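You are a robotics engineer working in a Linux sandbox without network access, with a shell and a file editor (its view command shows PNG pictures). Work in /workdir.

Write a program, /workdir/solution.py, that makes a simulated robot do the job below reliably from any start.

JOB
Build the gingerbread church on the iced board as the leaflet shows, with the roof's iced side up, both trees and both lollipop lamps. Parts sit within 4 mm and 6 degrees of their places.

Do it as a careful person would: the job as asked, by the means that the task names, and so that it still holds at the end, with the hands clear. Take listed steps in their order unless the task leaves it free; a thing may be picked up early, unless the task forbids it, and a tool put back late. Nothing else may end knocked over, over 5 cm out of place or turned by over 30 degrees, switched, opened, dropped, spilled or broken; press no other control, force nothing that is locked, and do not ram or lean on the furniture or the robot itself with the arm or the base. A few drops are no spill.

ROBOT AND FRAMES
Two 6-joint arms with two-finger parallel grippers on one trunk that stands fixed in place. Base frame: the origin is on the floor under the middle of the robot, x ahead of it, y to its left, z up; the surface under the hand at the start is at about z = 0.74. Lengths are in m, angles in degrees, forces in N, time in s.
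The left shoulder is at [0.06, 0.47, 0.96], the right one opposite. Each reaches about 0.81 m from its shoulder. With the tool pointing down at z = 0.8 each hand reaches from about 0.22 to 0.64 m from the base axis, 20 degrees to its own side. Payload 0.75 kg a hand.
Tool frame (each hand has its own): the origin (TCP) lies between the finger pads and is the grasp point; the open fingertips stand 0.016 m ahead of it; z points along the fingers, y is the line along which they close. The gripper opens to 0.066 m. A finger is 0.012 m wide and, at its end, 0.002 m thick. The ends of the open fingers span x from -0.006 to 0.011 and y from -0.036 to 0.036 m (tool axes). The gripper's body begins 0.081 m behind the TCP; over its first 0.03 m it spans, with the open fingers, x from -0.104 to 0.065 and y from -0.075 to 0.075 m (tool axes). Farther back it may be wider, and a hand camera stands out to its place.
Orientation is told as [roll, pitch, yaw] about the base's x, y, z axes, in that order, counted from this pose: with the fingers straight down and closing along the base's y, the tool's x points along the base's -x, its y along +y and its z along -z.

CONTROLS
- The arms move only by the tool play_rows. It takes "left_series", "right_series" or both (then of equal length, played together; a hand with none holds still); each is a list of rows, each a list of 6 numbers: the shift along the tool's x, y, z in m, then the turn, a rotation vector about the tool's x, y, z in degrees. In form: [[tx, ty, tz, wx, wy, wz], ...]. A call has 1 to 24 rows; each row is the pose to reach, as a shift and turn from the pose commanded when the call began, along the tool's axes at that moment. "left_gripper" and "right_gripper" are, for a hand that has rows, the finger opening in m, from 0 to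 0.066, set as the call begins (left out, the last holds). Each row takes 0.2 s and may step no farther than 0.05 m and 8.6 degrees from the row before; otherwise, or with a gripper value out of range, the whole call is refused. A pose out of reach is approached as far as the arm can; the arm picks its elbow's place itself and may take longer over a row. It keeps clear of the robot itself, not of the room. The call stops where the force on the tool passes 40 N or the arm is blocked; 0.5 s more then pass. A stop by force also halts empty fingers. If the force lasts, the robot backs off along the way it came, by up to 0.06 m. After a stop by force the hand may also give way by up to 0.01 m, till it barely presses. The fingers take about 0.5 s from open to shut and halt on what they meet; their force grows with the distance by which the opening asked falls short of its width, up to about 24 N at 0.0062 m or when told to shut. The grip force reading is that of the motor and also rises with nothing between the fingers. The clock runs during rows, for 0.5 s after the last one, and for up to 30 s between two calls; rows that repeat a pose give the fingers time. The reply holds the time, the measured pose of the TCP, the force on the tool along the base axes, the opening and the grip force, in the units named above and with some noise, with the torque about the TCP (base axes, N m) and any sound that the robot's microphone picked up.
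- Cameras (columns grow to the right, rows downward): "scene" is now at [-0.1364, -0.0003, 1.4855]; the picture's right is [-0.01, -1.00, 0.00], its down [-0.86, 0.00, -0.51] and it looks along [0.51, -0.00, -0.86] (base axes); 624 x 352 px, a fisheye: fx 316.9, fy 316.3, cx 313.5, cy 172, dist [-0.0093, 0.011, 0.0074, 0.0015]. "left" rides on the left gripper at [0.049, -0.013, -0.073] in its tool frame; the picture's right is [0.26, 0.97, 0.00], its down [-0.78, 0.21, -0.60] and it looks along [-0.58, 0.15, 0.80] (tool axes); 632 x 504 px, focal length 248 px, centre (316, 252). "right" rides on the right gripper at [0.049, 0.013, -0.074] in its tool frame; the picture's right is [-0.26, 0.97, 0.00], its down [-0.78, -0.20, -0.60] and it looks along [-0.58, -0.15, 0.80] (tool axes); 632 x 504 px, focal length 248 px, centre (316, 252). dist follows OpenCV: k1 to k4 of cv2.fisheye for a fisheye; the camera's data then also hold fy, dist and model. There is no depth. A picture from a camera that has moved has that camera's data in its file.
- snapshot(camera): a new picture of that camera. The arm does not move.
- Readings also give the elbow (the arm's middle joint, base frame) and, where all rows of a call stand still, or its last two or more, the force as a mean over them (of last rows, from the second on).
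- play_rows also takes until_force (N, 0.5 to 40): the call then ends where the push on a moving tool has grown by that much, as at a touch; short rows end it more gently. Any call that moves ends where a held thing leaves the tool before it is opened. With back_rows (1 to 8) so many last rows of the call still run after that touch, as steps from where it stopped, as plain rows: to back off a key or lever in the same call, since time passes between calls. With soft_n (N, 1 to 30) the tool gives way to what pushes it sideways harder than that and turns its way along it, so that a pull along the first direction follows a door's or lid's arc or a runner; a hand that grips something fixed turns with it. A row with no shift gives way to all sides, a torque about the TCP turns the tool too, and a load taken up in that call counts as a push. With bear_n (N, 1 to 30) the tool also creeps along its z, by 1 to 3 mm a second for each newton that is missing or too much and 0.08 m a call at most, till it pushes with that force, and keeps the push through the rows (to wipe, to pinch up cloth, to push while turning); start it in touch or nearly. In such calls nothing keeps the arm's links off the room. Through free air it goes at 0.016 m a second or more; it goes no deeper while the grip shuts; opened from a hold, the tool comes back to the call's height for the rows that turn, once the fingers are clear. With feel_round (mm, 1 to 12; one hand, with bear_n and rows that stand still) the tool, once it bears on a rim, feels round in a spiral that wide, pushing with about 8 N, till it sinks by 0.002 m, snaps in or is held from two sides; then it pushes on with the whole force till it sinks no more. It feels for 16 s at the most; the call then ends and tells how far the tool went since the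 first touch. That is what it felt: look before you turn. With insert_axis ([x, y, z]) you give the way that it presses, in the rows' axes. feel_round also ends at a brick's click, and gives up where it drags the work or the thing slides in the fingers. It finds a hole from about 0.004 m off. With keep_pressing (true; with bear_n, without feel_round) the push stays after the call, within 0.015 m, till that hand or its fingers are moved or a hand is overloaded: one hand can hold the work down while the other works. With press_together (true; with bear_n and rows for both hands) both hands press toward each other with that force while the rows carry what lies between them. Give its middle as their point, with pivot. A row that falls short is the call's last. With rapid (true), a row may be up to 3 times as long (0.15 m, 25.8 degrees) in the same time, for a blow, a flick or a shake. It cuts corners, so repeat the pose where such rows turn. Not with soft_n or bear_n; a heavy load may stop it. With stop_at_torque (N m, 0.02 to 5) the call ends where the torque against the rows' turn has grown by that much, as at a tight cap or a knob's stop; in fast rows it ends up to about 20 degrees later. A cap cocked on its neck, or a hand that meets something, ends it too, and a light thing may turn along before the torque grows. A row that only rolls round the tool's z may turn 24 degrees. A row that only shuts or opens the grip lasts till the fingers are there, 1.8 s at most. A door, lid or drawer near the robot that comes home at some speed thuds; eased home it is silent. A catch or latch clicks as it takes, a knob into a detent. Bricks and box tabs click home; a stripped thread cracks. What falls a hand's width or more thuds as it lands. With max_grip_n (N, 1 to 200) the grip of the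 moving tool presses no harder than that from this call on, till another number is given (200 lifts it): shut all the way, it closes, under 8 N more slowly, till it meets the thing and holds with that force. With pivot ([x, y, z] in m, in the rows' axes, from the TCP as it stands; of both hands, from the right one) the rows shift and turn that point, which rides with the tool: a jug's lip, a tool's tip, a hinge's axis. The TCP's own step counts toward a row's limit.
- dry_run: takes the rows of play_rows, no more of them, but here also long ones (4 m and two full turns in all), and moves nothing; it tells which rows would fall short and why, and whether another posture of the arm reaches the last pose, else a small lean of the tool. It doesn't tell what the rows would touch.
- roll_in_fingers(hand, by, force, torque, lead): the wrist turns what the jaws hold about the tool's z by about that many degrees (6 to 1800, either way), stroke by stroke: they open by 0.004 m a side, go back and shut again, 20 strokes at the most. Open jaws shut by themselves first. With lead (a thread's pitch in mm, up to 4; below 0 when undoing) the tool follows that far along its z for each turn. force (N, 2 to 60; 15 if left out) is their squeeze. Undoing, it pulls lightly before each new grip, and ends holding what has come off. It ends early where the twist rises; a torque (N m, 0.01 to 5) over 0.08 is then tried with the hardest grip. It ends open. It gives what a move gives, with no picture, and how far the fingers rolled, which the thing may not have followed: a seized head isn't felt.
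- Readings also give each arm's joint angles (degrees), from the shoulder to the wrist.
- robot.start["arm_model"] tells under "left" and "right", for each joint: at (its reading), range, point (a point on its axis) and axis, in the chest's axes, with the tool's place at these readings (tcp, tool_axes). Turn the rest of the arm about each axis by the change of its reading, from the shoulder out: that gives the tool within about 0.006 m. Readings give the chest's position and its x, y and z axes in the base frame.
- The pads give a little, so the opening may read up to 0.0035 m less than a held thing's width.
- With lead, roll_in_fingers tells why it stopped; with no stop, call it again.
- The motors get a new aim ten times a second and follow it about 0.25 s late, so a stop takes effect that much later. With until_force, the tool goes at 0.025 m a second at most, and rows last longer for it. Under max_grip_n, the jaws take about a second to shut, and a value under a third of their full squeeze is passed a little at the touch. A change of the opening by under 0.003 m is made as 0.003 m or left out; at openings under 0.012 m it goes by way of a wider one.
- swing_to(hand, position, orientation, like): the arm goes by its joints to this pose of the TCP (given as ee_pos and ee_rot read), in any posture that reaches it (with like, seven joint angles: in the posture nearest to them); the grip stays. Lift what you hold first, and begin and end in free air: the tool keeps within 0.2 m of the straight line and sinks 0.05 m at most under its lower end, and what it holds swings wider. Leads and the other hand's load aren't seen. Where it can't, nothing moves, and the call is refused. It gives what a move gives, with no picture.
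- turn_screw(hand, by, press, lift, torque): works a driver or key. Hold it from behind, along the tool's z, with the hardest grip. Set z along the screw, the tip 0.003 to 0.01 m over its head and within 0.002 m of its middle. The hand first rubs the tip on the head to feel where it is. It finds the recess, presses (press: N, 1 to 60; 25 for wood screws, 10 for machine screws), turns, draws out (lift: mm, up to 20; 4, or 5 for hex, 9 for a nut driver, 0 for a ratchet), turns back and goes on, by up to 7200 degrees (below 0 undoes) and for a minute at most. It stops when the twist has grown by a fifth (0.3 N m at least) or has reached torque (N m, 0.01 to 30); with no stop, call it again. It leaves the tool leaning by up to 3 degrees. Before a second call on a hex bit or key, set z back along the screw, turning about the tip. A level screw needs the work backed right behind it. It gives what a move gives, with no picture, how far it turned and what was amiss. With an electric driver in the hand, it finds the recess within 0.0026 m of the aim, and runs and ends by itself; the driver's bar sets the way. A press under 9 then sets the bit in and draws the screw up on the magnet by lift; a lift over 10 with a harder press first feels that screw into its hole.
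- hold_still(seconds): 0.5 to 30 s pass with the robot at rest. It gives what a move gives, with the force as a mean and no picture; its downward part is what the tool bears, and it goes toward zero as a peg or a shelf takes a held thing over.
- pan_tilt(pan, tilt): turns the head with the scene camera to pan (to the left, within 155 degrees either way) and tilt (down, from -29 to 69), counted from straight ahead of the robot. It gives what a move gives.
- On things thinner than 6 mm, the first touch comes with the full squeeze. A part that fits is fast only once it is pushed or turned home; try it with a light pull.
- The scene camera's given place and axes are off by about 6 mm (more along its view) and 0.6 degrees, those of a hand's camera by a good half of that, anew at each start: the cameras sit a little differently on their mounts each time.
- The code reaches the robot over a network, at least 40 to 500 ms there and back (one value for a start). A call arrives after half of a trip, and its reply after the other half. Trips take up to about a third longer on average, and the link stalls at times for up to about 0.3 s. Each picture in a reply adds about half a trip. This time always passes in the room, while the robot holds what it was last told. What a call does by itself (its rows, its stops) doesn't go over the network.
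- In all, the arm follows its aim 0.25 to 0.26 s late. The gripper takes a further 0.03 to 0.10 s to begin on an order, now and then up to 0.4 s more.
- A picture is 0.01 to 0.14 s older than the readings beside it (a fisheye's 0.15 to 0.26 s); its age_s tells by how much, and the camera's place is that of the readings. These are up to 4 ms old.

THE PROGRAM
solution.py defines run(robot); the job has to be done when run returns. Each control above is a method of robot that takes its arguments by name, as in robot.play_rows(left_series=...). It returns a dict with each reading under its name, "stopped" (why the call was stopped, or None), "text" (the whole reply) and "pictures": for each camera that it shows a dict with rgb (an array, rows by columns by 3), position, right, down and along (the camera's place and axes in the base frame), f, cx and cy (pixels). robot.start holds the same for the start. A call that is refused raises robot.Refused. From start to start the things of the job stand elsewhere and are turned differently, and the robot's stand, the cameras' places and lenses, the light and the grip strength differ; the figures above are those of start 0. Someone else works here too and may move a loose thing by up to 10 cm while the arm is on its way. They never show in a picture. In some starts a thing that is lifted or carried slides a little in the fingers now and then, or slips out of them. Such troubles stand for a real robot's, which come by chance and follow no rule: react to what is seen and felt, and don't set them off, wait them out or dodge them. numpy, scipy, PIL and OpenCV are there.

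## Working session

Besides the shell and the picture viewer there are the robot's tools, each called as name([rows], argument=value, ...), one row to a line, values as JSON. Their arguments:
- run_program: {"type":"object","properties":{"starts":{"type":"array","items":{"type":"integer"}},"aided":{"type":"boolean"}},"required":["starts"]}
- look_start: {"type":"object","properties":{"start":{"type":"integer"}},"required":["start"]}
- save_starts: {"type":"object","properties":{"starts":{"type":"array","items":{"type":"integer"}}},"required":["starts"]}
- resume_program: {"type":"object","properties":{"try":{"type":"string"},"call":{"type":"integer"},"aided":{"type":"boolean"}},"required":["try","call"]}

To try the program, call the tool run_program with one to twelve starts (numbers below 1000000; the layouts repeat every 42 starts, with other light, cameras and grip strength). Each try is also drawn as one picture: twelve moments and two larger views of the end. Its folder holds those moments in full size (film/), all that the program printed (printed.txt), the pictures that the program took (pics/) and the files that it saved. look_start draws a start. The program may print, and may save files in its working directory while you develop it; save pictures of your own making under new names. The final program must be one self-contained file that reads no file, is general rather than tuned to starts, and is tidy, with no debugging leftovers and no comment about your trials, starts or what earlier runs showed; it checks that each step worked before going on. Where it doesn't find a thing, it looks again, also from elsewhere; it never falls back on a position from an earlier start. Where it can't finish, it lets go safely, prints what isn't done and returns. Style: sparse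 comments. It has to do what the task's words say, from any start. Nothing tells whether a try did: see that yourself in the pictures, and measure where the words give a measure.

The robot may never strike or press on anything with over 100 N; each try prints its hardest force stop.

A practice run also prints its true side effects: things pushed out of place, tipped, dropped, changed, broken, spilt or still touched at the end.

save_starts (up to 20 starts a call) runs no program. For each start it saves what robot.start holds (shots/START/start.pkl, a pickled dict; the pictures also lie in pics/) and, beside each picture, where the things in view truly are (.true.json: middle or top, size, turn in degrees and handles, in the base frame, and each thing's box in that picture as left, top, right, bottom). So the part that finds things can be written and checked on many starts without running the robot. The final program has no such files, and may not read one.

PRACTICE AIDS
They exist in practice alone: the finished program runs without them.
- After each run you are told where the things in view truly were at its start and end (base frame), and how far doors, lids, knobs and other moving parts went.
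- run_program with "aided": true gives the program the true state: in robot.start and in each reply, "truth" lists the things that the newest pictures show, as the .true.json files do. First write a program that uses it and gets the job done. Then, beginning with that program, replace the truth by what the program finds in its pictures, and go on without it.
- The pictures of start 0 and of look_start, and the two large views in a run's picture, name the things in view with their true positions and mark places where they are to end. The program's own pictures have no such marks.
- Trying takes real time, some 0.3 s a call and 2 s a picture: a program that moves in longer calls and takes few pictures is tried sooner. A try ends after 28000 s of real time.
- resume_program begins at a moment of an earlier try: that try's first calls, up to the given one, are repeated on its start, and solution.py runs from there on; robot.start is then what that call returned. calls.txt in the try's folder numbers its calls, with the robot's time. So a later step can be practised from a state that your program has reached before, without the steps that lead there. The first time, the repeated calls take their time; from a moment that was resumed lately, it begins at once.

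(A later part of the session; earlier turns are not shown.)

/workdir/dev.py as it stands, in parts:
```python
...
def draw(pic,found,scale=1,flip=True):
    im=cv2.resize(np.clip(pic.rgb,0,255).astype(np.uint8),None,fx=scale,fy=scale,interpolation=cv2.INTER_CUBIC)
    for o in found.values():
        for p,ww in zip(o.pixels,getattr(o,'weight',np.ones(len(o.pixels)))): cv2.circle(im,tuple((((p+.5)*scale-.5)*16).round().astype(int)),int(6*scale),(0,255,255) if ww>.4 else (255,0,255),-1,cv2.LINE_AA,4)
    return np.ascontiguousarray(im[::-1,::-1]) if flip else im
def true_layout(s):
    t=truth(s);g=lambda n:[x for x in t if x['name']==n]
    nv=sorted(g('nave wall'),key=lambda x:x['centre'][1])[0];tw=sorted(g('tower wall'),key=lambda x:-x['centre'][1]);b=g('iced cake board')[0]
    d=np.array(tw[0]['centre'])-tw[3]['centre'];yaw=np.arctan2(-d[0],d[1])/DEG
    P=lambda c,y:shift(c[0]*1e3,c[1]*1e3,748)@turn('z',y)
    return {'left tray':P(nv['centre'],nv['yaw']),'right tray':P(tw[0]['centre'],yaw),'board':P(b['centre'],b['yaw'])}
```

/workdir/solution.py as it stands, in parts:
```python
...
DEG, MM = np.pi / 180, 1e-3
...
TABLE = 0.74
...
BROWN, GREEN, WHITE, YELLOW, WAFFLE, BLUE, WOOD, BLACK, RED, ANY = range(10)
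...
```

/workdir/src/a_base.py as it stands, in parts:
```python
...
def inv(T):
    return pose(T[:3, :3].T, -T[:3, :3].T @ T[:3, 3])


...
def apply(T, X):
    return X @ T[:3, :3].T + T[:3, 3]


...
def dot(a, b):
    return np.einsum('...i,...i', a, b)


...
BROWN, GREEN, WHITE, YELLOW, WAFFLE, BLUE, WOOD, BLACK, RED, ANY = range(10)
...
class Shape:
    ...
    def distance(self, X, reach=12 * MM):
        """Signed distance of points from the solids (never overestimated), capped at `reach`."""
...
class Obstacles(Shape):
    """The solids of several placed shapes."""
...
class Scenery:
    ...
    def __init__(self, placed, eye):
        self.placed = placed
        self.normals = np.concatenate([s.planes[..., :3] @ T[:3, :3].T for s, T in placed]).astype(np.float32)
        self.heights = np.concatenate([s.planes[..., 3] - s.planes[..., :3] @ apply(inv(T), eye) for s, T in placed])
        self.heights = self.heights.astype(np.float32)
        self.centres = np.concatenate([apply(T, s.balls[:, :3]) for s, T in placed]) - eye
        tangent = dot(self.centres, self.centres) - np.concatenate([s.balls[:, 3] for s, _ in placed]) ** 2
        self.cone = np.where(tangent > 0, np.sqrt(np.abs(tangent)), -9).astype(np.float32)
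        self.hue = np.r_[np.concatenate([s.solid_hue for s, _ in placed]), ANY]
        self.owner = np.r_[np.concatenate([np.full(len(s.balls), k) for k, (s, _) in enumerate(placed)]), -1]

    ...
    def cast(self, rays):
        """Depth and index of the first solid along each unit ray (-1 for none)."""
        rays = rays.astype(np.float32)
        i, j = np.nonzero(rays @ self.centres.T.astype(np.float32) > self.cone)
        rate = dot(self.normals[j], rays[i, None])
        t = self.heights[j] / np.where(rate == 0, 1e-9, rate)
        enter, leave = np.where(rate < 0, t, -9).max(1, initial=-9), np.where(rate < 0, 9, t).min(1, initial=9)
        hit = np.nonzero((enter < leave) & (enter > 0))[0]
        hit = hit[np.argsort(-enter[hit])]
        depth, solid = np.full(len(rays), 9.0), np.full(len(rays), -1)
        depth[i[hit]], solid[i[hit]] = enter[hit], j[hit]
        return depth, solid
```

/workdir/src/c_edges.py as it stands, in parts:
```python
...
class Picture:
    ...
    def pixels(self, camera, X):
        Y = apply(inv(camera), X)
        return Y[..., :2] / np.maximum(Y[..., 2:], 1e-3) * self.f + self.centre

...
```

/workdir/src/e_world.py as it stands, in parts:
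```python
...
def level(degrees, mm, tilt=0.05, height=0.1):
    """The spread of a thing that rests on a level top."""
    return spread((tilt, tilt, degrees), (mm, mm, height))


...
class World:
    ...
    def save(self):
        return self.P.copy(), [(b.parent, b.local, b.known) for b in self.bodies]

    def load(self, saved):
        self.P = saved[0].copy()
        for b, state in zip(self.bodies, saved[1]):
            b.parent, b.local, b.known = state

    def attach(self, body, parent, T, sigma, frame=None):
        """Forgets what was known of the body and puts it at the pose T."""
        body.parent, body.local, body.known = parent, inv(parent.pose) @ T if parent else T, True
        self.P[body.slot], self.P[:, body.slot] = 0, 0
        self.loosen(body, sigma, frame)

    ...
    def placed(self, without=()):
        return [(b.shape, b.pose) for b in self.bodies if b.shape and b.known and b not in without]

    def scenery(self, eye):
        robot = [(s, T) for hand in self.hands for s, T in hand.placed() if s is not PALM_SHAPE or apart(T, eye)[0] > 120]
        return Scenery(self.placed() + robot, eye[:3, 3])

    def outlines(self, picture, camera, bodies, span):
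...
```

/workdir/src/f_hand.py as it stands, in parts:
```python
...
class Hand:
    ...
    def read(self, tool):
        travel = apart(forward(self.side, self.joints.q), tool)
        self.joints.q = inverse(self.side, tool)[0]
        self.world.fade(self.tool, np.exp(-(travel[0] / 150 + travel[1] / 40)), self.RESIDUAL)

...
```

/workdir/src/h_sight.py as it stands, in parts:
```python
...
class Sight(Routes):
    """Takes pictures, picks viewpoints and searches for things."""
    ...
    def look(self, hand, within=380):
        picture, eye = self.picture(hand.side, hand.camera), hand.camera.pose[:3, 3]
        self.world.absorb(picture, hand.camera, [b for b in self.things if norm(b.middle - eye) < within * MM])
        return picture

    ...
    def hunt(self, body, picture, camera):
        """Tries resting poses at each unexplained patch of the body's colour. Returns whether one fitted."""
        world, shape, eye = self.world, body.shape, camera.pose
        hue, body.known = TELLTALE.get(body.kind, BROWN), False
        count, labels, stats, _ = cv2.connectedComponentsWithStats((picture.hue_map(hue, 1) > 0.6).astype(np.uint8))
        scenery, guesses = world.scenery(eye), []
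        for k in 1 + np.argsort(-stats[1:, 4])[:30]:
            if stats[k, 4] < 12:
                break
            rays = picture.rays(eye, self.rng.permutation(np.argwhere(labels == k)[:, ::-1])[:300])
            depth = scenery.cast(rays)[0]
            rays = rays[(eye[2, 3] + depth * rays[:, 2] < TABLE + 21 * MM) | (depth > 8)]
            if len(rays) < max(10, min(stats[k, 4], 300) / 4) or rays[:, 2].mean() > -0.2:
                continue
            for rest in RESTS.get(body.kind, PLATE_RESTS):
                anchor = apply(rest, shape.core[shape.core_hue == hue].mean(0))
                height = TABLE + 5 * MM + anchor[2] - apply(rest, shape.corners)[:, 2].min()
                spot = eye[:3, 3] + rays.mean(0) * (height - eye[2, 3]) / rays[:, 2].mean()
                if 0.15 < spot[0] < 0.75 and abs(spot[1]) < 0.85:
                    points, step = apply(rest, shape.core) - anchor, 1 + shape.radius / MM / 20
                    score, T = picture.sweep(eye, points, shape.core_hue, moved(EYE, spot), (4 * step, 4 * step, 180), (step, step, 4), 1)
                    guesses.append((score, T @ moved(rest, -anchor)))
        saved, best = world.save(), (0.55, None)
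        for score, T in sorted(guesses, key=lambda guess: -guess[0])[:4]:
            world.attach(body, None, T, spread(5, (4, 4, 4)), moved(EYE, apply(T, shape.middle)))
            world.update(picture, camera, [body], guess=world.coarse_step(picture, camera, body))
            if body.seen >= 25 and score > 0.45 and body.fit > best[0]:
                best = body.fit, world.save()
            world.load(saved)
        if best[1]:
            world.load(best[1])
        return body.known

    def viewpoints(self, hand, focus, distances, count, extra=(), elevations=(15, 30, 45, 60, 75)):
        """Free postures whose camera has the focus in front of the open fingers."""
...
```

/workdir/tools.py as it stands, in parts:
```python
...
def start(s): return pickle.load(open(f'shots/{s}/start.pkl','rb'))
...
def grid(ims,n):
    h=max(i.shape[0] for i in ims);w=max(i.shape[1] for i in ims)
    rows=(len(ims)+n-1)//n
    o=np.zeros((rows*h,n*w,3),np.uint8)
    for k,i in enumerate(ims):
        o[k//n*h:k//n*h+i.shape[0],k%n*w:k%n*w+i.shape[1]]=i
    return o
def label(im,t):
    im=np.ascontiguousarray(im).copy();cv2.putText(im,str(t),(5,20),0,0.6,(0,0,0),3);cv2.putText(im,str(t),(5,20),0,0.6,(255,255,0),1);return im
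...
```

```bash
cd /workdir && python3 - <<'E'
p='/workdir/src/h_sight.py';s=open(p).read()
s=s.replace('''            depth = scenery.cast(rays)[0]
            rays = rays[(eye[2, 3] + depth * rays[:, 2] < TABLE + 21 * MM) | (depth > 8)]
''','''            depth, solid = scenery.cast(rays)
            rays = rays[np.isin(scenery.hue[solid], (ANY, WOOD, BLUE, WHITE))]
''').replace("            depth, solid = scenery.cast(rays)\n            rays = rays[np.isin(scenery.hue[solid]","            rays = rays[np.isin(scenery.hue[scenery.cast(rays)[1]]")
s=s.replace('''            if body.seen >= 25 and score > 0.45 and body.fit > best[0]:
                best = body.fit, world.save()
            world.load(saved)
        if best[1]:
            world.load(best[1])
''','''            if body.seen >= 25 and score > 0.45 and body.fit > best[0]:
                if np.mean(Obstacles(world.placed([body])).distance(apply(body.pose, shape.core)) < MM) < 0.2:
                    best = body.fit, world.save()
            world.load(saved)
        if best[1]:
            body.fit = best[0]
            world.load(best[1])
''')
open(p,'w').write(s)
E
cat > t1.py <<'E'
from dev import *
class R:
    def snapshot(s,camera): return s.start
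ims=[]
for s in range(int(sys.argv[1]),int(sys.argv[2])):
    r=R();r.start=start(s);M=Sight(r);W=M.world;L=true_layout(s)
    for b in [M.board]+M.trays: W.attach(b,None,L[b.kind],level(1,2))
    for b in M.parts: b.known=b.parent is not None
    for h in M.hands:
        p=M.look(h,600)
        for b in M.parts:
            if not b.known and M.hunt(b,p,h.camera):
                c=(p.size-p.pixels(h.camera.pose,b.middle))*2
                im=np.pad(draw(p,W.outlines(p,h.camera,[b],0),2),((70,70),(70,70),(0,0)));x,y=c.astype(int)
                ims.append(label(im[max(y,0):y+140,max(x,0):x+140],'%d %s %.2f'%(s,b.kind[0],b.fit)))
save('tmp/a.png',grid(ims,12));print(len(ims))
E
python3 t1.py 0 30
```

```text
83
```

View /workdir/tmp/a.png

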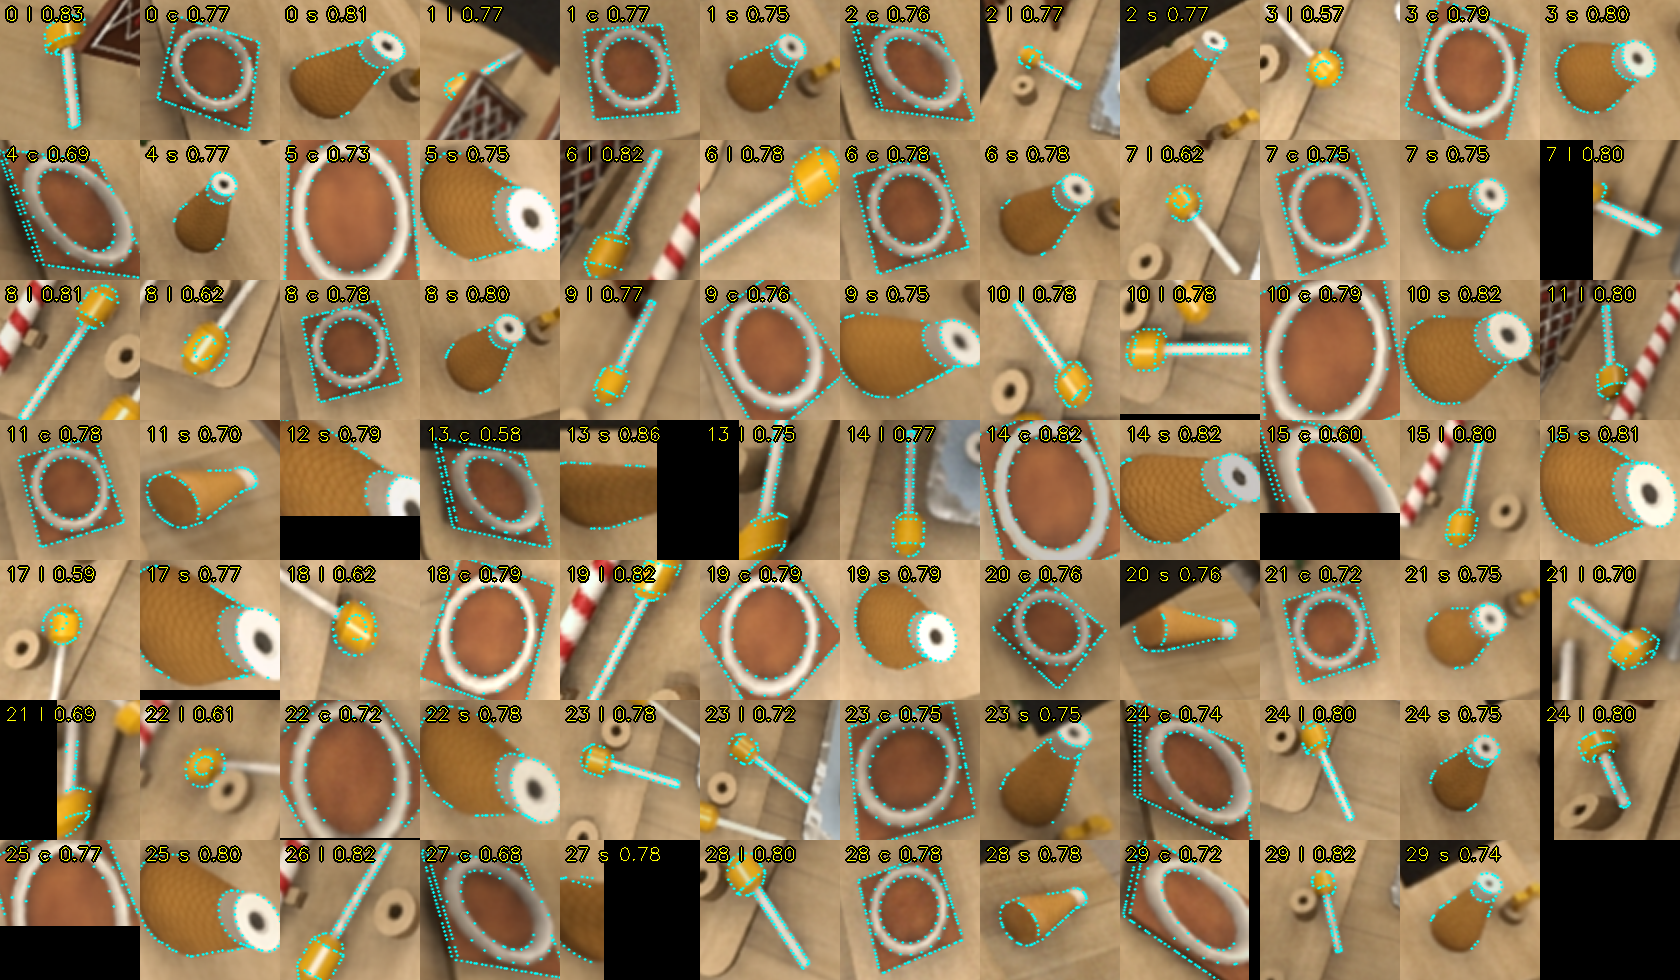

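```bash
cd /workdir && python3 - <<'E'
p='/workdir/src/h_sight.py';s=open(p).read()
s=s.replace('''        saved, best = world.save(), (0.55, None)
''','''        saved, best = world.save(), (0, None, 0)
        others = [b for b in self.parts if b.known]
''')
s=s.replace('''            if body.seen >= 25 and score > 0.45 and body.fit > best[0]:
                if np.mean(Obstacles(world.placed([body])).distance(apply(body.pose, shape.core)) < MM) < 0.2:
                    best = body.fit, world.save()
            world.load(saved)
        if best[1]:
            body.fit = best[0]
''','''            evidence, core = (body.fit - 0.55) * body.seen, apply(body.pose, shape.core)
            if score > 0.45 and body.fit > 0.62 and evidence > max(best[0], 5):
                if all(np.mean(b.shape.distance(apply(inv(b.pose), core)) < MM) < 0.1 for b in others):
                    best = evidence, world.save(), body.fit
            world.load(saved)
        if best[1]:
            body.fit = best[2]
''')
open(p,'w').write(s)
p='/workdir/src/a_base.py';s=open(p).read()
s=s.replace('''        tangent = dot(self.centres, self.centres) - np.concatenate([s.balls[:, 3] for s, _ in placed]) ** 2
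''','''        radii = np.concatenate([s.balls[:, 3] for s, _ in placed])
        tangent = dot(self.centres, self.centres) - radii ** 2
''')
s=s.replace('''        self.owner = np.r_[''','''        self.backdrop = (radii > 150 * MM) & (self.hue[:-1] != BLACK)
        self.owner = np.r_[''')
s=s.replace('''        hit = hit[np.argsort(-enter[hit])]
''','''        enter += 30 * MM * self.backdrop[j]
        hit = hit[np.argsort(-enter[hit])]
''').replace('"""Depth and index of the first solid along each unit ray (-1 for none)."""','"""Depth and index of the first solid along each unit ray (-1 for none). Slabs hide nothing that lies on them."""')
open(p,'w').write(s)
E
sed -i 's/for b in M.parts:$/for b in M.parts[-2:]:/' t1.py; python3 t1.py 0 50
```

```text
72
```

View /workdir/tmp/a.png

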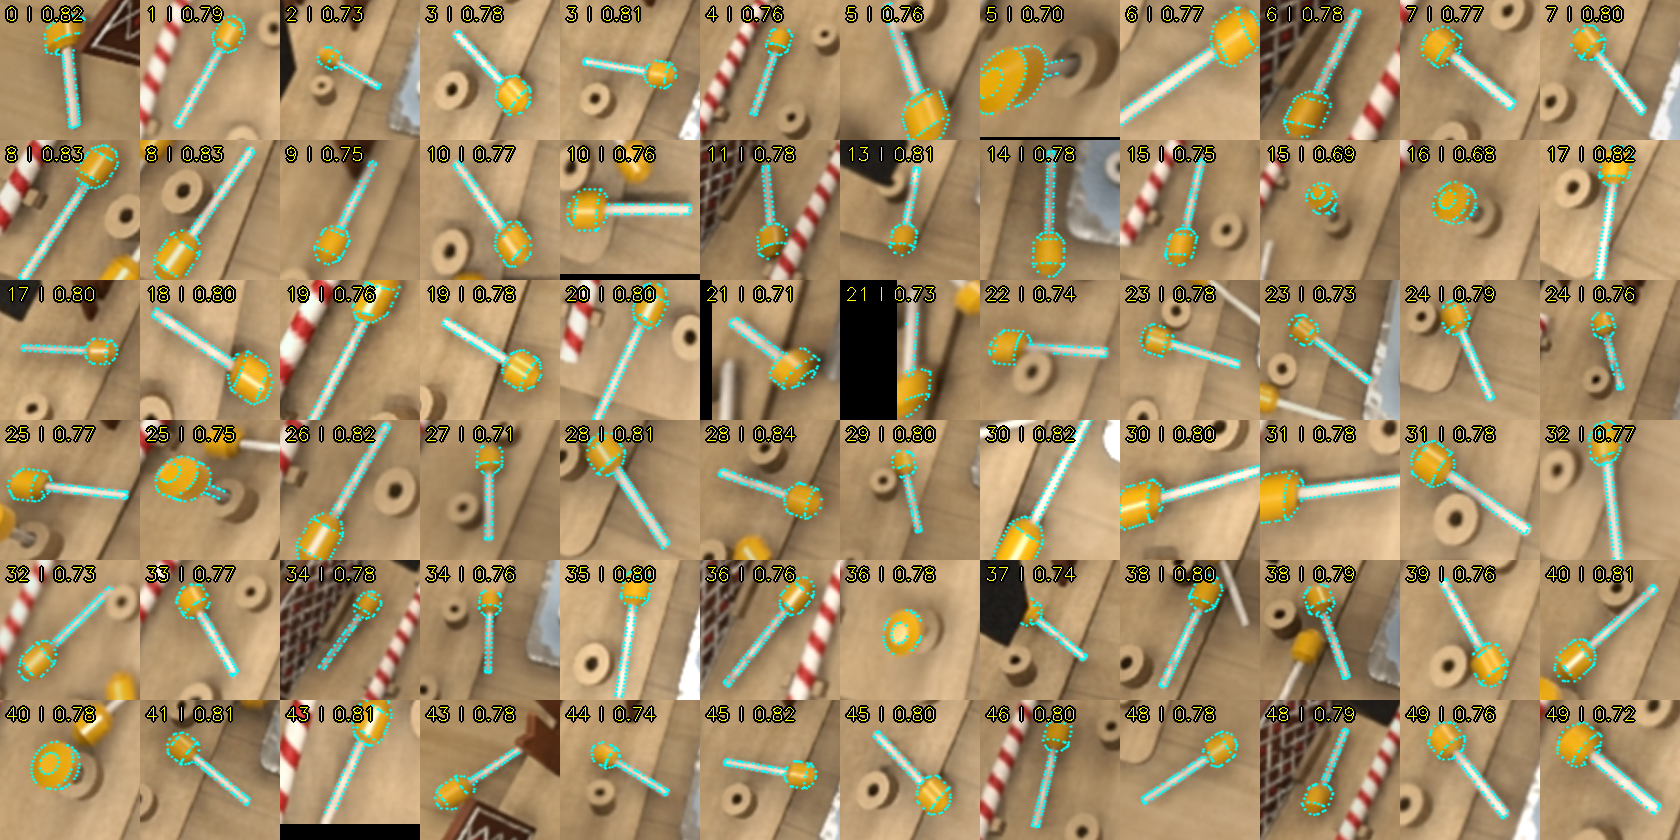

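```bash
cd /workdir && wc -l src/*.py dev.py build.py && cat build.py && cat dev.py
```

```text
  274 src/a_base.py
  120 src/b_shapes.py
  157 src/c_edges.py
   52 src/d_kin.py
  201 src/e_world.py
  140 src/f_hand.py
   87 src/g_routes.py
  154 src/h_sight.py
   16 dev.py
    4 build.py
 1205 total
import glob,sys
src=''.join(open(f).read() for f in sorted(glob.glob('/workdir/src/*.py')))
for extra in sys.argv[1:]: src+='\n\n'+open(extra).read()
open('/workdir/solution.py','w').write(src)
import sys,pickle,time,glob,os
os.environ['OMP_NUM_THREADS']='1'
for f in sorted(glob.glob('/workdir/src/*.py')): exec(compile(open(f).read(),f,'exec'))
from tools import snaps,save,grid,label,log,start,truth,load
np.set_printoptions(suppress=True,linewidth=200,precision=2)
def draw(pic,found,scale=1,flip=True):
    im=cv2.resize(np.clip(pic.rgb,0,255).astype(np.uint8),None,fx=scale,fy=scale,interpolation=cv2.INTER_CUBIC)
    for o in found.values():
        for p,ww in zip(o.pixels,getattr(o,'weight',np.ones(len(o.pixels)))): cv2.circle(im,tuple((((p+.5)*scale-.5)*16).round().astype(int)),int(6*scale),(0,255,255) if ww>.4 else (255,0,255),-1,cv2.LINE_AA,4)
    return np.ascontiguousarray(im[::-1,::-1]) if flip else im
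def true_layout(s):
    t=truth(s);g=lambda n:[x for x in t if x['name']==n]
    nv=sorted(g('nave wall'),key=lambda x:x['centre'][1])[0];tw=sorted(g('tower wall'),key=lambda x:-x['centre'][1]);b=g('iced cake board')[0]
    d=np.array(tw[0]['centre'])-tw[3]['centre'];yaw=np.arctan2(-d[0],d[1])/DEG
    P=lambda c,y:shift(c[0]*1e3,c[1]*1e3,748)@turn('z',y)
    return {'left tray':P(nv['centre'],nv['yaw']),'right tray':P(tw[0]['centre'],yaw),'board':P(b['centre'],b['yaw'])}
```

```bash
cd /workdir && cat src/a_base.py src/b_shapes.py
```

```text
"""Builds the gingerbread church: model-based vision, a two-arm grasp planner and a joint-space servo."""
import functools
import itertools

import cv2
import numpy as np
from scipy.sparse.csgraph import shortest_path
from scipy.spatial.transform import Rotation

DEG, MM = np.pi / 180, 1e-3
EYE = np.eye(4)
SIDES = ('left', 'right')
TABLE = 0.74


class Failed(Exception):
    """A step did not work."""


# ---------------------------------------------------------------- poses

def shift(x=0.0, y=0.0, z=0.0):
    """Translation, in mm."""
    T = np.eye(4)
    T[:3, 3] = x * MM, y * MM, z * MM
    return T


def turn(axis, degrees):
    i, j = {'x': (1, 2), 'y': (2, 0), 'z': (0, 1)}[axis]
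    T = np.eye(4)
    T[i, i] = T[j, j] = np.cos(degrees * DEG)
    T[j, i] = np.sin(degrees * DEG)
    T[i, j] = -T[j, i]
    return T


def pose(R, p):
    T = np.eye(4)
    T[:3, :3], T[:3, 3] = R, p
    return T


def moved(T, offset):
    return pose(T[:3, :3], T[:3, 3] + offset)


def inv(T):
    return pose(T[:3, :3].T, -T[:3, :3].T @ T[:3, 3])


def expm(d):
    return pose(cv2.Rodrigues(np.array(d[:3], float))[0], d[3:])


def logm(T):
    return np.r_[Rotation.from_matrix(T[:3, :3]).as_rotvec(), T[:3, 3]]


def apply(T, X):
    return X @ T[:3, :3].T + T[:3, 3]


def norm(v):
    return np.linalg.norm(v, axis=-1)


def unit(v):
    return v / np.maximum(norm(v), 1e-12)[..., None]


def dot(a, b):
    return np.einsum('...i,...i', a, b)


def adjoint(T):
    """Maps a twist (turn, shift) in the frame T to the base frame."""
    A = np.zeros((6, 6))
    A[:3, :3] = A[3:, 3:] = T[:3, :3]
    A[3:, :3] = np.cross(T[:3, 3], T[:3, :3].T).T
    return A


def apart(A, B):
    """Distance in mm and angle in degrees between two poses."""
    cosine = (np.sum(A[:3, :3] * B[:3, :3]) - 1) / 2
    return norm(A[:3, 3] - B[:3, 3]) / MM, np.arccos(np.clip(cosine, -1, 1)) / DEG


def heading(T):
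    return np.arctan2(T[1, 0], T[0, 0]) / DEG


# ---------------------------------------------------------------- shapes

BROWN, GREEN, WHITE, YELLOW, WAFFLE, BLUE, WOOD, BLACK, RED, ANY = range(10)
SMOOTH, SHARP = 0, 1
PLANES = 14


class Shape:
    """Convex solids (for sight lines and clearance) and sample points on their edges. Built in mm."""

    def __init__(self):
        self.samples, self.solids = [], []

    def add_solid(self, normals, corners, hue, at):
        normals, corners = unit(np.array(normals, float)) @ at[:3, :3].T, apply(at, np.array(corners) * MM)
        planes = np.c_[normals, (corners @ normals.T).max(0)]
        middle = (corners.min(0) + corners.max(0)) / 2
        self.solids.append((np.resize(planes, (PLANES, 4)), np.r_[middle, norm(corners - middle).max()], hue, corners))

    def add_samples(self, points, along, n1, n2, hue, kind, at, bevel=0.0):
        vectors = [np.broadcast_to(v, points.shape) @ at[:3, :3].T for v in (along, n1, n2)]
        self.samples.append(np.c_[apply(at, points * MM), *vectors, np.tile([bevel * MM, hue, kind], (len(points), 1))])

    def add_edge(self, a, b, n1, n2, hue, at, bevel=0.0, step=2.0):
        a, b, n1, n2 = (np.array(v, float) for v in (a, b, n1, n2))
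        count = int((norm(b - a) - 0.73) / step)
        if count:
            inset = bevel * (n1 + n2) / max(1 + n1 @ n2, 0.3)
            points = a + np.outer((np.arange(count) + 0.8) / (count + 0.6), b - a) - inset
            self.add_samples(points, unit(b - a), n1, n2, hue, SHARP, at, bevel)

    def plate(self, outline, thick, hue, at=EYE, bevel=0.4, step=2.0):
        """A counter-clockwise outline in x and z, extruded along y."""
        P = np.insert(np.array(outline, float), 1, 0, axis=1)
        Q = np.roll(P, -1, 0)
        out = unit(np.cross([0, 1, 0], Q - P))
        half = np.array([0, thick / 2, 0])
        for k in range(len(P)):
            for s in (1, -1):
                self.add_edge(P[k] + s * half, Q[k] + s * half, out[k], (0, s, 0), hue, at, bevel, step)
            if np.cross(out[k - 1], out[k])[1] < -0.3:
                self.add_edge(P[k] - half, P[k] + half, out[k - 1], out[k], hue, at, bevel, step / 2)
        levels = np.unique(P[:, 2].round(2))
        for low, high in zip(levels, levels[1:]):
            ks = [k for k in range(len(P)) if (P[k, 2] - (low + high) / 2) * (Q[k, 2] - (low + high) / 2) < 0]
            ends = {k: [P[k] + (Q[k] - P[k]) * (z - P[k, 2]) / (Q[k, 2] - P[k, 2]) for z in (low, high)] for k in ks}
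            ks.sort(key=lambda k: ends[k][0][0] + ends[k][1][0])
            for a, b in zip(ks[::2], ks[1::2]):
                normals = [out[a], out[b], (0, 1, 0), (0, -1, 0), (0, 0, 1), (0, 0, -1)]
                self.add_solid(normals, [c + s * half for c in ends[a] + ends[b] for s in (1, -1)], hue, at)
        return self

    def box(self, size, hue, at=EYE, **more):
        """Stands on the origin of `at`."""
        x, y, z = size
        return self.plate([(-x / 2, 0), (x / 2, 0), (x / 2, z), (-x / 2, z)], y, hue, at, **more)

    def taper(self, sections, hue, at=EYE):
        """Solids between rectangles (z, x0, x1, y0, y1), without edge samples."""
        for a, b in zip(sections, sections[1:]):
            dz, dx0, dx1, dy0, dy1 = np.subtract(b, a) / (b[0] - a[0])
            normals = [(-1, 0, dx0), (1, 0, -dx1), (0, -1, dy0), (0, 1, -dy1), (0, 0, 1), (0, 0, -1)]
            self.add_solid(normals, [(x, y, s[0]) for s in (a, b) for x in s[1:3] for y in s[3:]], hue, at)
        return self

    def lathe(self, profile, hue, at=EYE, step=2.0, solid=True):
        """Points (radius, z), from the bottom outward and up, spun about z."""
        P = np.array(profile, float)
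        d = np.diff(P, axis=0)
        out = unit(np.c_[d[:, 1], -d[:, 0]])

        def spun(r, z, count):
            a = np.arange(count) * 2 * np.pi / count
            return np.c_[r * np.cos(a), r * np.sin(a), np.full(count, z)]

        for k in range(len(d)):
            if abs(out[k, 0]) > 0.1:
                count = max(1, int(norm(d[k]) / step + 0.03))
                for t in (np.arange(count) + 0.5) / count:
                    n = spun(*out[k], 24)
                    self.add_samples(spun(*(P[k] + t * d[k]), 24), n, n, n, hue, SMOOTH, at)
            if solid and d[k, 1] > 0:
                corners = np.r_[spun(*P[k], 12), spun(*P[k + 1], 12)]
                self.add_solid(np.r_[spun(*out[k], 24)[1::2], [(0, 0, 1), (0, 0, -1)]], corners, hue, at)
            if k and out[k - 1, 0] * out[k, 1] - out[k - 1, 1] * out[k, 0] > 0.45:
                count = max(12, int(2 * np.pi * P[k, 0] / step))
                along = np.cross([0, 0, 1], spun(1, 0, count))
                self.add_samples(spun(*P[k], count), along, spun(*out[k - 1], count), spun(*out[k], count), hue, SHARP, at)
        return self

    def bead(self, radii, hue, at):
        k = np.arange(130) + 0.5
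        z = 1 - k / 65
        ball = np.c_[np.sqrt(1 - z * z) * np.cos(2.39996 * k), np.sqrt(1 - z * z) * np.sin(2.39996 * k), z]
        n = unit(ball / radii)
        self.add_samples(ball * radii, n, n, n, hue, SMOOTH, at)
        normals = np.r_[np.eye(3), -np.eye(3), list(itertools.product((1, -1), repeat=3))] / radii
        self.add_solid(normals, ball * radii * 0.88, hue, at)
        return self

    def done(self):
        self.planes, self.balls, self.solid_hue = (np.array([s[k] for s in self.solids]) for k in range(3))
        self.corners = np.concatenate([s[3] for s in self.solids])
        S = np.concatenate(self.samples) if self.samples else np.zeros((0, 15))
        S = S[self.distance(S[:, :3]) + S[:, 12] > -0.15 * MM]
        self.points, self.along, self.n1, self.n2 = S[:, 0:3], S[:, 3:6], S[:, 6:9], S[:, 9:12]
        self.bevel, self.hue, self.kind = S[:, 12], S[:, 13].astype(int), S[:, 14].astype(int)
        self.middle = (self.corners.min(0) + self.corners.max(0)) / 2
        self.radius = norm(self.corners - self.middle).max()
        grid = 12 * MM * np.stack(np.meshgrid(range(-6, 7), range(-3, 4), range(11)), -1).reshape(-1, 3)
        sparse = self.points[np.unique((self.points / (4 * MM)).round(), axis=0, return_index=True)[1]]
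        self.skin = np.insert(np.r_[sparse, grid[self.distance(grid) < -MM]], 3, 0, axis=1)
        rng, sizes = np.random.default_rng(0), self.balls[:, 3]
        k = rng.choice(len(sizes), 80, p=sizes / sizes.sum())
        self.core = np.array([rng.dirichlet(np.full(len(self.solids[j][3]), 0.2)) @ self.solids[j][3] for j in k])
        self.core_hue = self.solid_hue[k]
        return self

    def distance(self, X, reach=12 * MM):
        """Signed distance of points from the solids (never overestimated), capped at `reach`."""
        result = np.broadcast_to(reach, len(X)).copy()
        if len(X):
            centres, radii = self.balls[:, :3], self.balls[:, 3]
            k = np.nonzero(norm(centres - np.clip(centres, X.min(0), X.max(0))) < radii + result.max())[0]
            near = dot(X, X)[:, None] - 2 * X @ centres[k].T + dot(centres[k], centres[k])
            i, j = np.nonzero(near < (radii[k] + result[:, None]) ** 2)
            planes = self.planes[k[j]]
            np.minimum.at(result, i, (np.einsum('ijk,ik->ij', planes[..., :3], X[i]) - planes[..., 3]).max(1, initial=-1))
        return result

    def clearance(self, skin, T=EYE, reach=25):
        """The least distance in mm between the solids and a skin at the pose T."""
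        return (self.distance(apply(T, skin[:, :3]), reach * MM + skin[:, 3]) - skin[:, 3]).min() / MM


class Obstacles(Shape):
    """The solids of several placed shapes."""

    def __init__(self, placed):
        super().__init__()
        planes = [s.planes[..., :3] @ T[:3, :3].T for s, T in placed]
        self.planes = np.concatenate([np.dstack([n, s.planes[..., 3] + n @ T[:3, 3]]) for n, (s, T) in zip(planes, placed)])
        self.balls = np.concatenate([placed_skin(s.balls, T) for s, T in placed])


def placed_skin(skin, T):
    return np.c_[apply(T, skin[:, :3]), skin[:, 3]]


class Scenery:
    """Shapes at given poses, as seen from one eye point."""

    def __init__(self, placed, eye):
        self.placed = placed
        self.normals = np.concatenate([s.planes[..., :3] @ T[:3, :3].T for s, T in placed]).astype(np.float32)
        self.heights = np.concatenate([s.planes[..., 3] - s.planes[..., :3] @ apply(inv(T), eye) for s, T in placed])
        self.heights = self.heights.astype(np.float32)
        self.centres = np.concatenate([apply(T, s.balls[:, :3]) for s, T in placed]) - eye
        radii = np.concatenate([s.balls[:, 3] for s, _ in placed])
        tangent = dot(self.centres, self.centres) - radii ** 2
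        self.cone = np.where(tangent > 0, np.sqrt(np.abs(tangent)), -9).astype(np.float32)
        self.hue = np.r_[np.concatenate([s.solid_hue for s, _ in placed]), ANY]
        self.backdrop = (radii > 150 * MM) & (self.hue[:-1] != BLACK)
        self.owner = np.r_[np.concatenate([np.full(len(s.balls), k) for k, (s, _) in enumerate(placed)]), -1]

    def owner_of(self, shape, T):
        return next((k for k, (s, at) in enumerate(self.placed) if s is shape and np.allclose(at, T)), -2)

    def cast(self, rays):
        """Depth and index of the first solid along each unit ray (-1 for none). Slabs hide nothing that lies on them."""
        rays = rays.astype(np.float32)
        i, j = np.nonzero(rays @ self.centres.T.astype(np.float32) > self.cone)
        rate = dot(self.normals[j], rays[i, None])
        t = self.heights[j] / np.where(rate == 0, 1e-9, rate)
        enter, leave = np.where(rate < 0, t, -9).max(1, initial=-9), np.where(rate < 0, 9, t).min(1, initial=9)
        hit = np.nonzero((enter < leave) & (enter > 0))[0]
        enter += 30 * MM * self.backdrop[j]
        hit = hit[np.argsort(-enter[hit])]
        depth, solid = np.full(len(rays), 9.0), np.full(len(rays), -1)
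        depth[i[hit]], solid[i[hit]] = enter[hit], j[hit]
        return depth, solid


# ---------------------------------------------------------------- the kit (mm; plates stand on their origin, along x)

def mirrored(half):
    return half + [(-x, z) for x, z in half[::-1] if x]


def cookie(half, hue=BROWN):
    return Shape().plate(mirrored(half), 5.85, hue).done()


TIERS = [(25.9, 0), (25.9, 9.5), (18, 26), (21.8, 26), (13.4, 44), (16.4, 44)]
GABLE_U, NAVE_U, TOWER_U, AXIS_V = (-8.9, 101.1), 46.1, -73.9, 31.3
TREE_U, LAMP_U, FRONT_V = (21.1, 99.1), (-108.9, -50.9), -66.7
RACK_PITCH = (0, 66, 134, 200)


def board_shape():
    s = Shape().box((280, 215, 8), BLUE, shift(z=-8))
    s.samples = []
    channels = [(shift(u, AXIS_V) @ turn('z', 90), np.arange(-4, 5) * 7.08, 66.7) for u in GABLE_U]
    channels += [(shift(TOWER_U + u, AXIS_V) @ turn('z', 90), np.arange(-1.5, 2) * 6.9, 37.75) for u in (-20, 20)]
    channels += [(shift(u, FRONT_V), (-18.3, -10.7, 10.7, 18.3), 29.7) for u in TREE_U]
    for (at, beads, stop), e in itertools.product(channels, (1, -1)):
        s.bead((3.1, 5.15, 6), WHITE, at @ shift(e * stop, 0, 3.9))
        for x in beads:
            s.bead((4.67, 3.14, 6.1), WHITE, at @ shift(x, e * 6.6, 3.7))
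    for u in LAMP_U:
        s.lathe([(9, 0), (9, 14.6), (4, 14.6)], WHITE, shift(u, FRONT_V))
    return s.done()


def tray_shape(x0, x1, y0, y1, racks, holders, cradles=()):
    s = Shape().box((x1 - x0, y1 - y0, 8), WOOD, shift((x0 + x1) / 2, (y0 + y1) / 2, -8))
    s.samples = []
    for (x, y, height), e in itertools.product(racks, (1, -1)):
        s.box((44.5, 5.6, height), WOOD, shift(x, y + e * 6.6), step=3)
    for x, y, radius, height in holders:
        s.lathe([(radius, 0), (radius, height), (4, height)], WOOD, shift(x, y))
    for x, y in cradles:
        s.box((8, 24, 12), WOOD, shift(x, y), step=30)
    return s.done()


def cap_shape():
    s = Shape().box((58, 58, 5), BROWN).box((32, 32, 6), BROWN, shift(z=-6))
    a = np.linspace(-45, 225, 19) * DEG
    s.lathe(np.c_[23.5 + 3.3 * np.cos(a), 8.3 + 4.7 * np.sin(a)], WHITE, solid=False)
    for k in range(12):
        corners = list(itertools.product((-2.2, 2.2), (-6, 6), (5, 11)))
        s.add_solid(np.r_[np.eye(3), -np.eye(3)], corners, WHITE, turn('z', 30 * k) @ shift(23.2))
    return s.done()


SHAPES = {
    'gable': cookie([(63, 0), (63, 61.7), (60.5, 64.2), (54.3, 57.6), (43.7, 68), (43.7, 33.6), (36.3, 33.6), (36.3, 75.5),
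                     (0, 111.8)]),
    'nave wall': cookie([(51.3, 0), (51.3, 34.5), (58.7, 34.5), (58.7, 0), (69.9, 0), (69.9, 65.8)]),
    'lower tower wall': cookie([(33.9, 0), (33.9, 124.9), (23.7, 124.9), (23.7, 62), (16.3, 62), (16.3, 124.9)]),
    'upper tower wall': cookie([(16.3, 0), (16.3, 63), (23.7, 63), (23.7, 0), (33.9, 0), (33.9, 124.9)]),
    'roof panel': cookie([(72.9, 0), (72.9, 73.9)]),
    'lower tree half': cookie(TIERS + [(8, 61.7), (3.7, 61.7), (3.7, 33.6)], GREEN),
    'upper tree half': cookie([(3.7, 34.5), (3.7, 0)] + TIERS + [(0, 73.7)], GREEN),
    'cap': cap_shape(),
    'candy cane': Shape().lathe([(0, -65), (5.9, -65), (5.9, 65), (0, 65)], RED, turn('y', 90)).done(),
    'spire': Shape().lathe([(0, 0), (19.6, 0), (19.6, 12.5), (8.8, 67.5)], WAFFLE)
                    .lathe([(0, 67.5), (8.5, 67.5), (8.5, 80.5), (4, 80.5)], WHITE).done(),
    'cross': Shape().plate(mirrored([(4.1, 0), (4.1, 19.3), (13.8, 19.3), (13.8, 27.6), (4.1, 27.6), (4.1, 37.7)]), 6.3,
                           YELLOW, step=1.5).done(),
    'lollipop': Shape().lathe([(0, 0), (2.05, 0), (2.05, 48)], WHITE)
                       .lathe([(0, 48), (4.9, 48), (8.9, 52), (8.9, 64), (4, 69), (0, 69)], YELLOW, step=1.5).done(),
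    'board': board_shape(),
    'left tray': tray_shape(-247, 79.6, -30, 230, [(0, y, 11.3) for y in RACK_PITCH] + [(-170, y, 11.3) for y in (134, 200)],
                            [(-210, 0, 10, 20), (-145, 0, 10, 20)], [(-215, 66), (-125, 66)]),
    'right tray': tray_shape(-280, 44.6, -230, 30, [(x, -y, h) for y in RACK_PITCH for x, h in ((0, 20.3), (-115, 11.4))],
                             [(-230, -185, 9.5, 12)]),
}


# ---------------------------------------------------------------- the robot (mm; sections z, x0, x1, y0, y1)

FINGER = [(-76, -20, 20, 5, 29), (-52, -28, 31, 5, 29), (-40, -25, 22, 3, 27), (0, -8, 12, 0, 9), (15.7, -1.5, 8.5, 0, 2.6)]
PALM = [[(-112, -23, 23, -77, 77), (-73, -23, 23, -77, 77)], [(-96, 23, 66, -17, 17), (-76, 23, 66, -17, 17)],
        [(-140, -116, -20, -32, 32), (-90, -104, -20, -28, 28)], [(-205, -32, 32, -32, 32), (-112, -50, 36, -34, 34)]]


def robot_part(*stacks):
    """A shape with a skin of points (x, y, z, padding) for clearance checks, denser toward the fingertips."""
    s, skin = Shape(), []
    for sections in stacks:
        s.taper(sections, BLACK)
        z, table = sections[-1][0], np.array(sections, float)
        while z >= sections[0][0]:
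            gap = 4.5 if -12 < z < 20 else 9 if -70 < z < 20 else 20
            x0, x1, y0, y1 = (np.interp(z, table[:, 0], table[:, k]) for k in range(1, 5))
            xs, ys = (np.linspace(a, b, int(np.ceil((b - a) / gap)) + 1) for a, b in ((x0, x1), (y0, y1)))
            skin += [(x, y, z, 0.45 * (gap - 4.5)) for x in xs for y in ys if x in (x0, x1) or y in (y0, y1) or z == table[-1, 0]]
            z -= gap
    s.done().skin = np.array(skin) * MM
    return s


def link_part(start, end, radius):
    s = Shape().taper([(p[1], p[0] - radius, p[0] + radius, -radius, radius) for p in (start, end)], BLACK).done()
    s.skin = np.array([(x, 0, z, 1.25 * radius) for x, z in np.linspace(start, end, 9)]) * MM
    return s


FINGERS = robot_part(FINGER), robot_part([(z, x0, x1, -y1, -y0) for z, x0, x1, y0, y1 in FINGER])
PALM_SHAPE, UPPER_ARM_SHAPE, FOREARM_SHAPE = robot_part(*PALM), link_part((0, 0), (10, 320), 32), link_part((0, -10), (0, 315), 30)


def gripper(tool, opening):
    return [(PALM_SHAPE, tool), (FINGERS[0], tool @ shift(y=opening / 2)), (FINGERS[1], tool @ shift(y=-opening / 2))]


@functools.cache
def gripper_skin(opening):
    return np.concatenate([placed_skin(s.skin, T) for s, T in gripper(EYE, opening)])
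```

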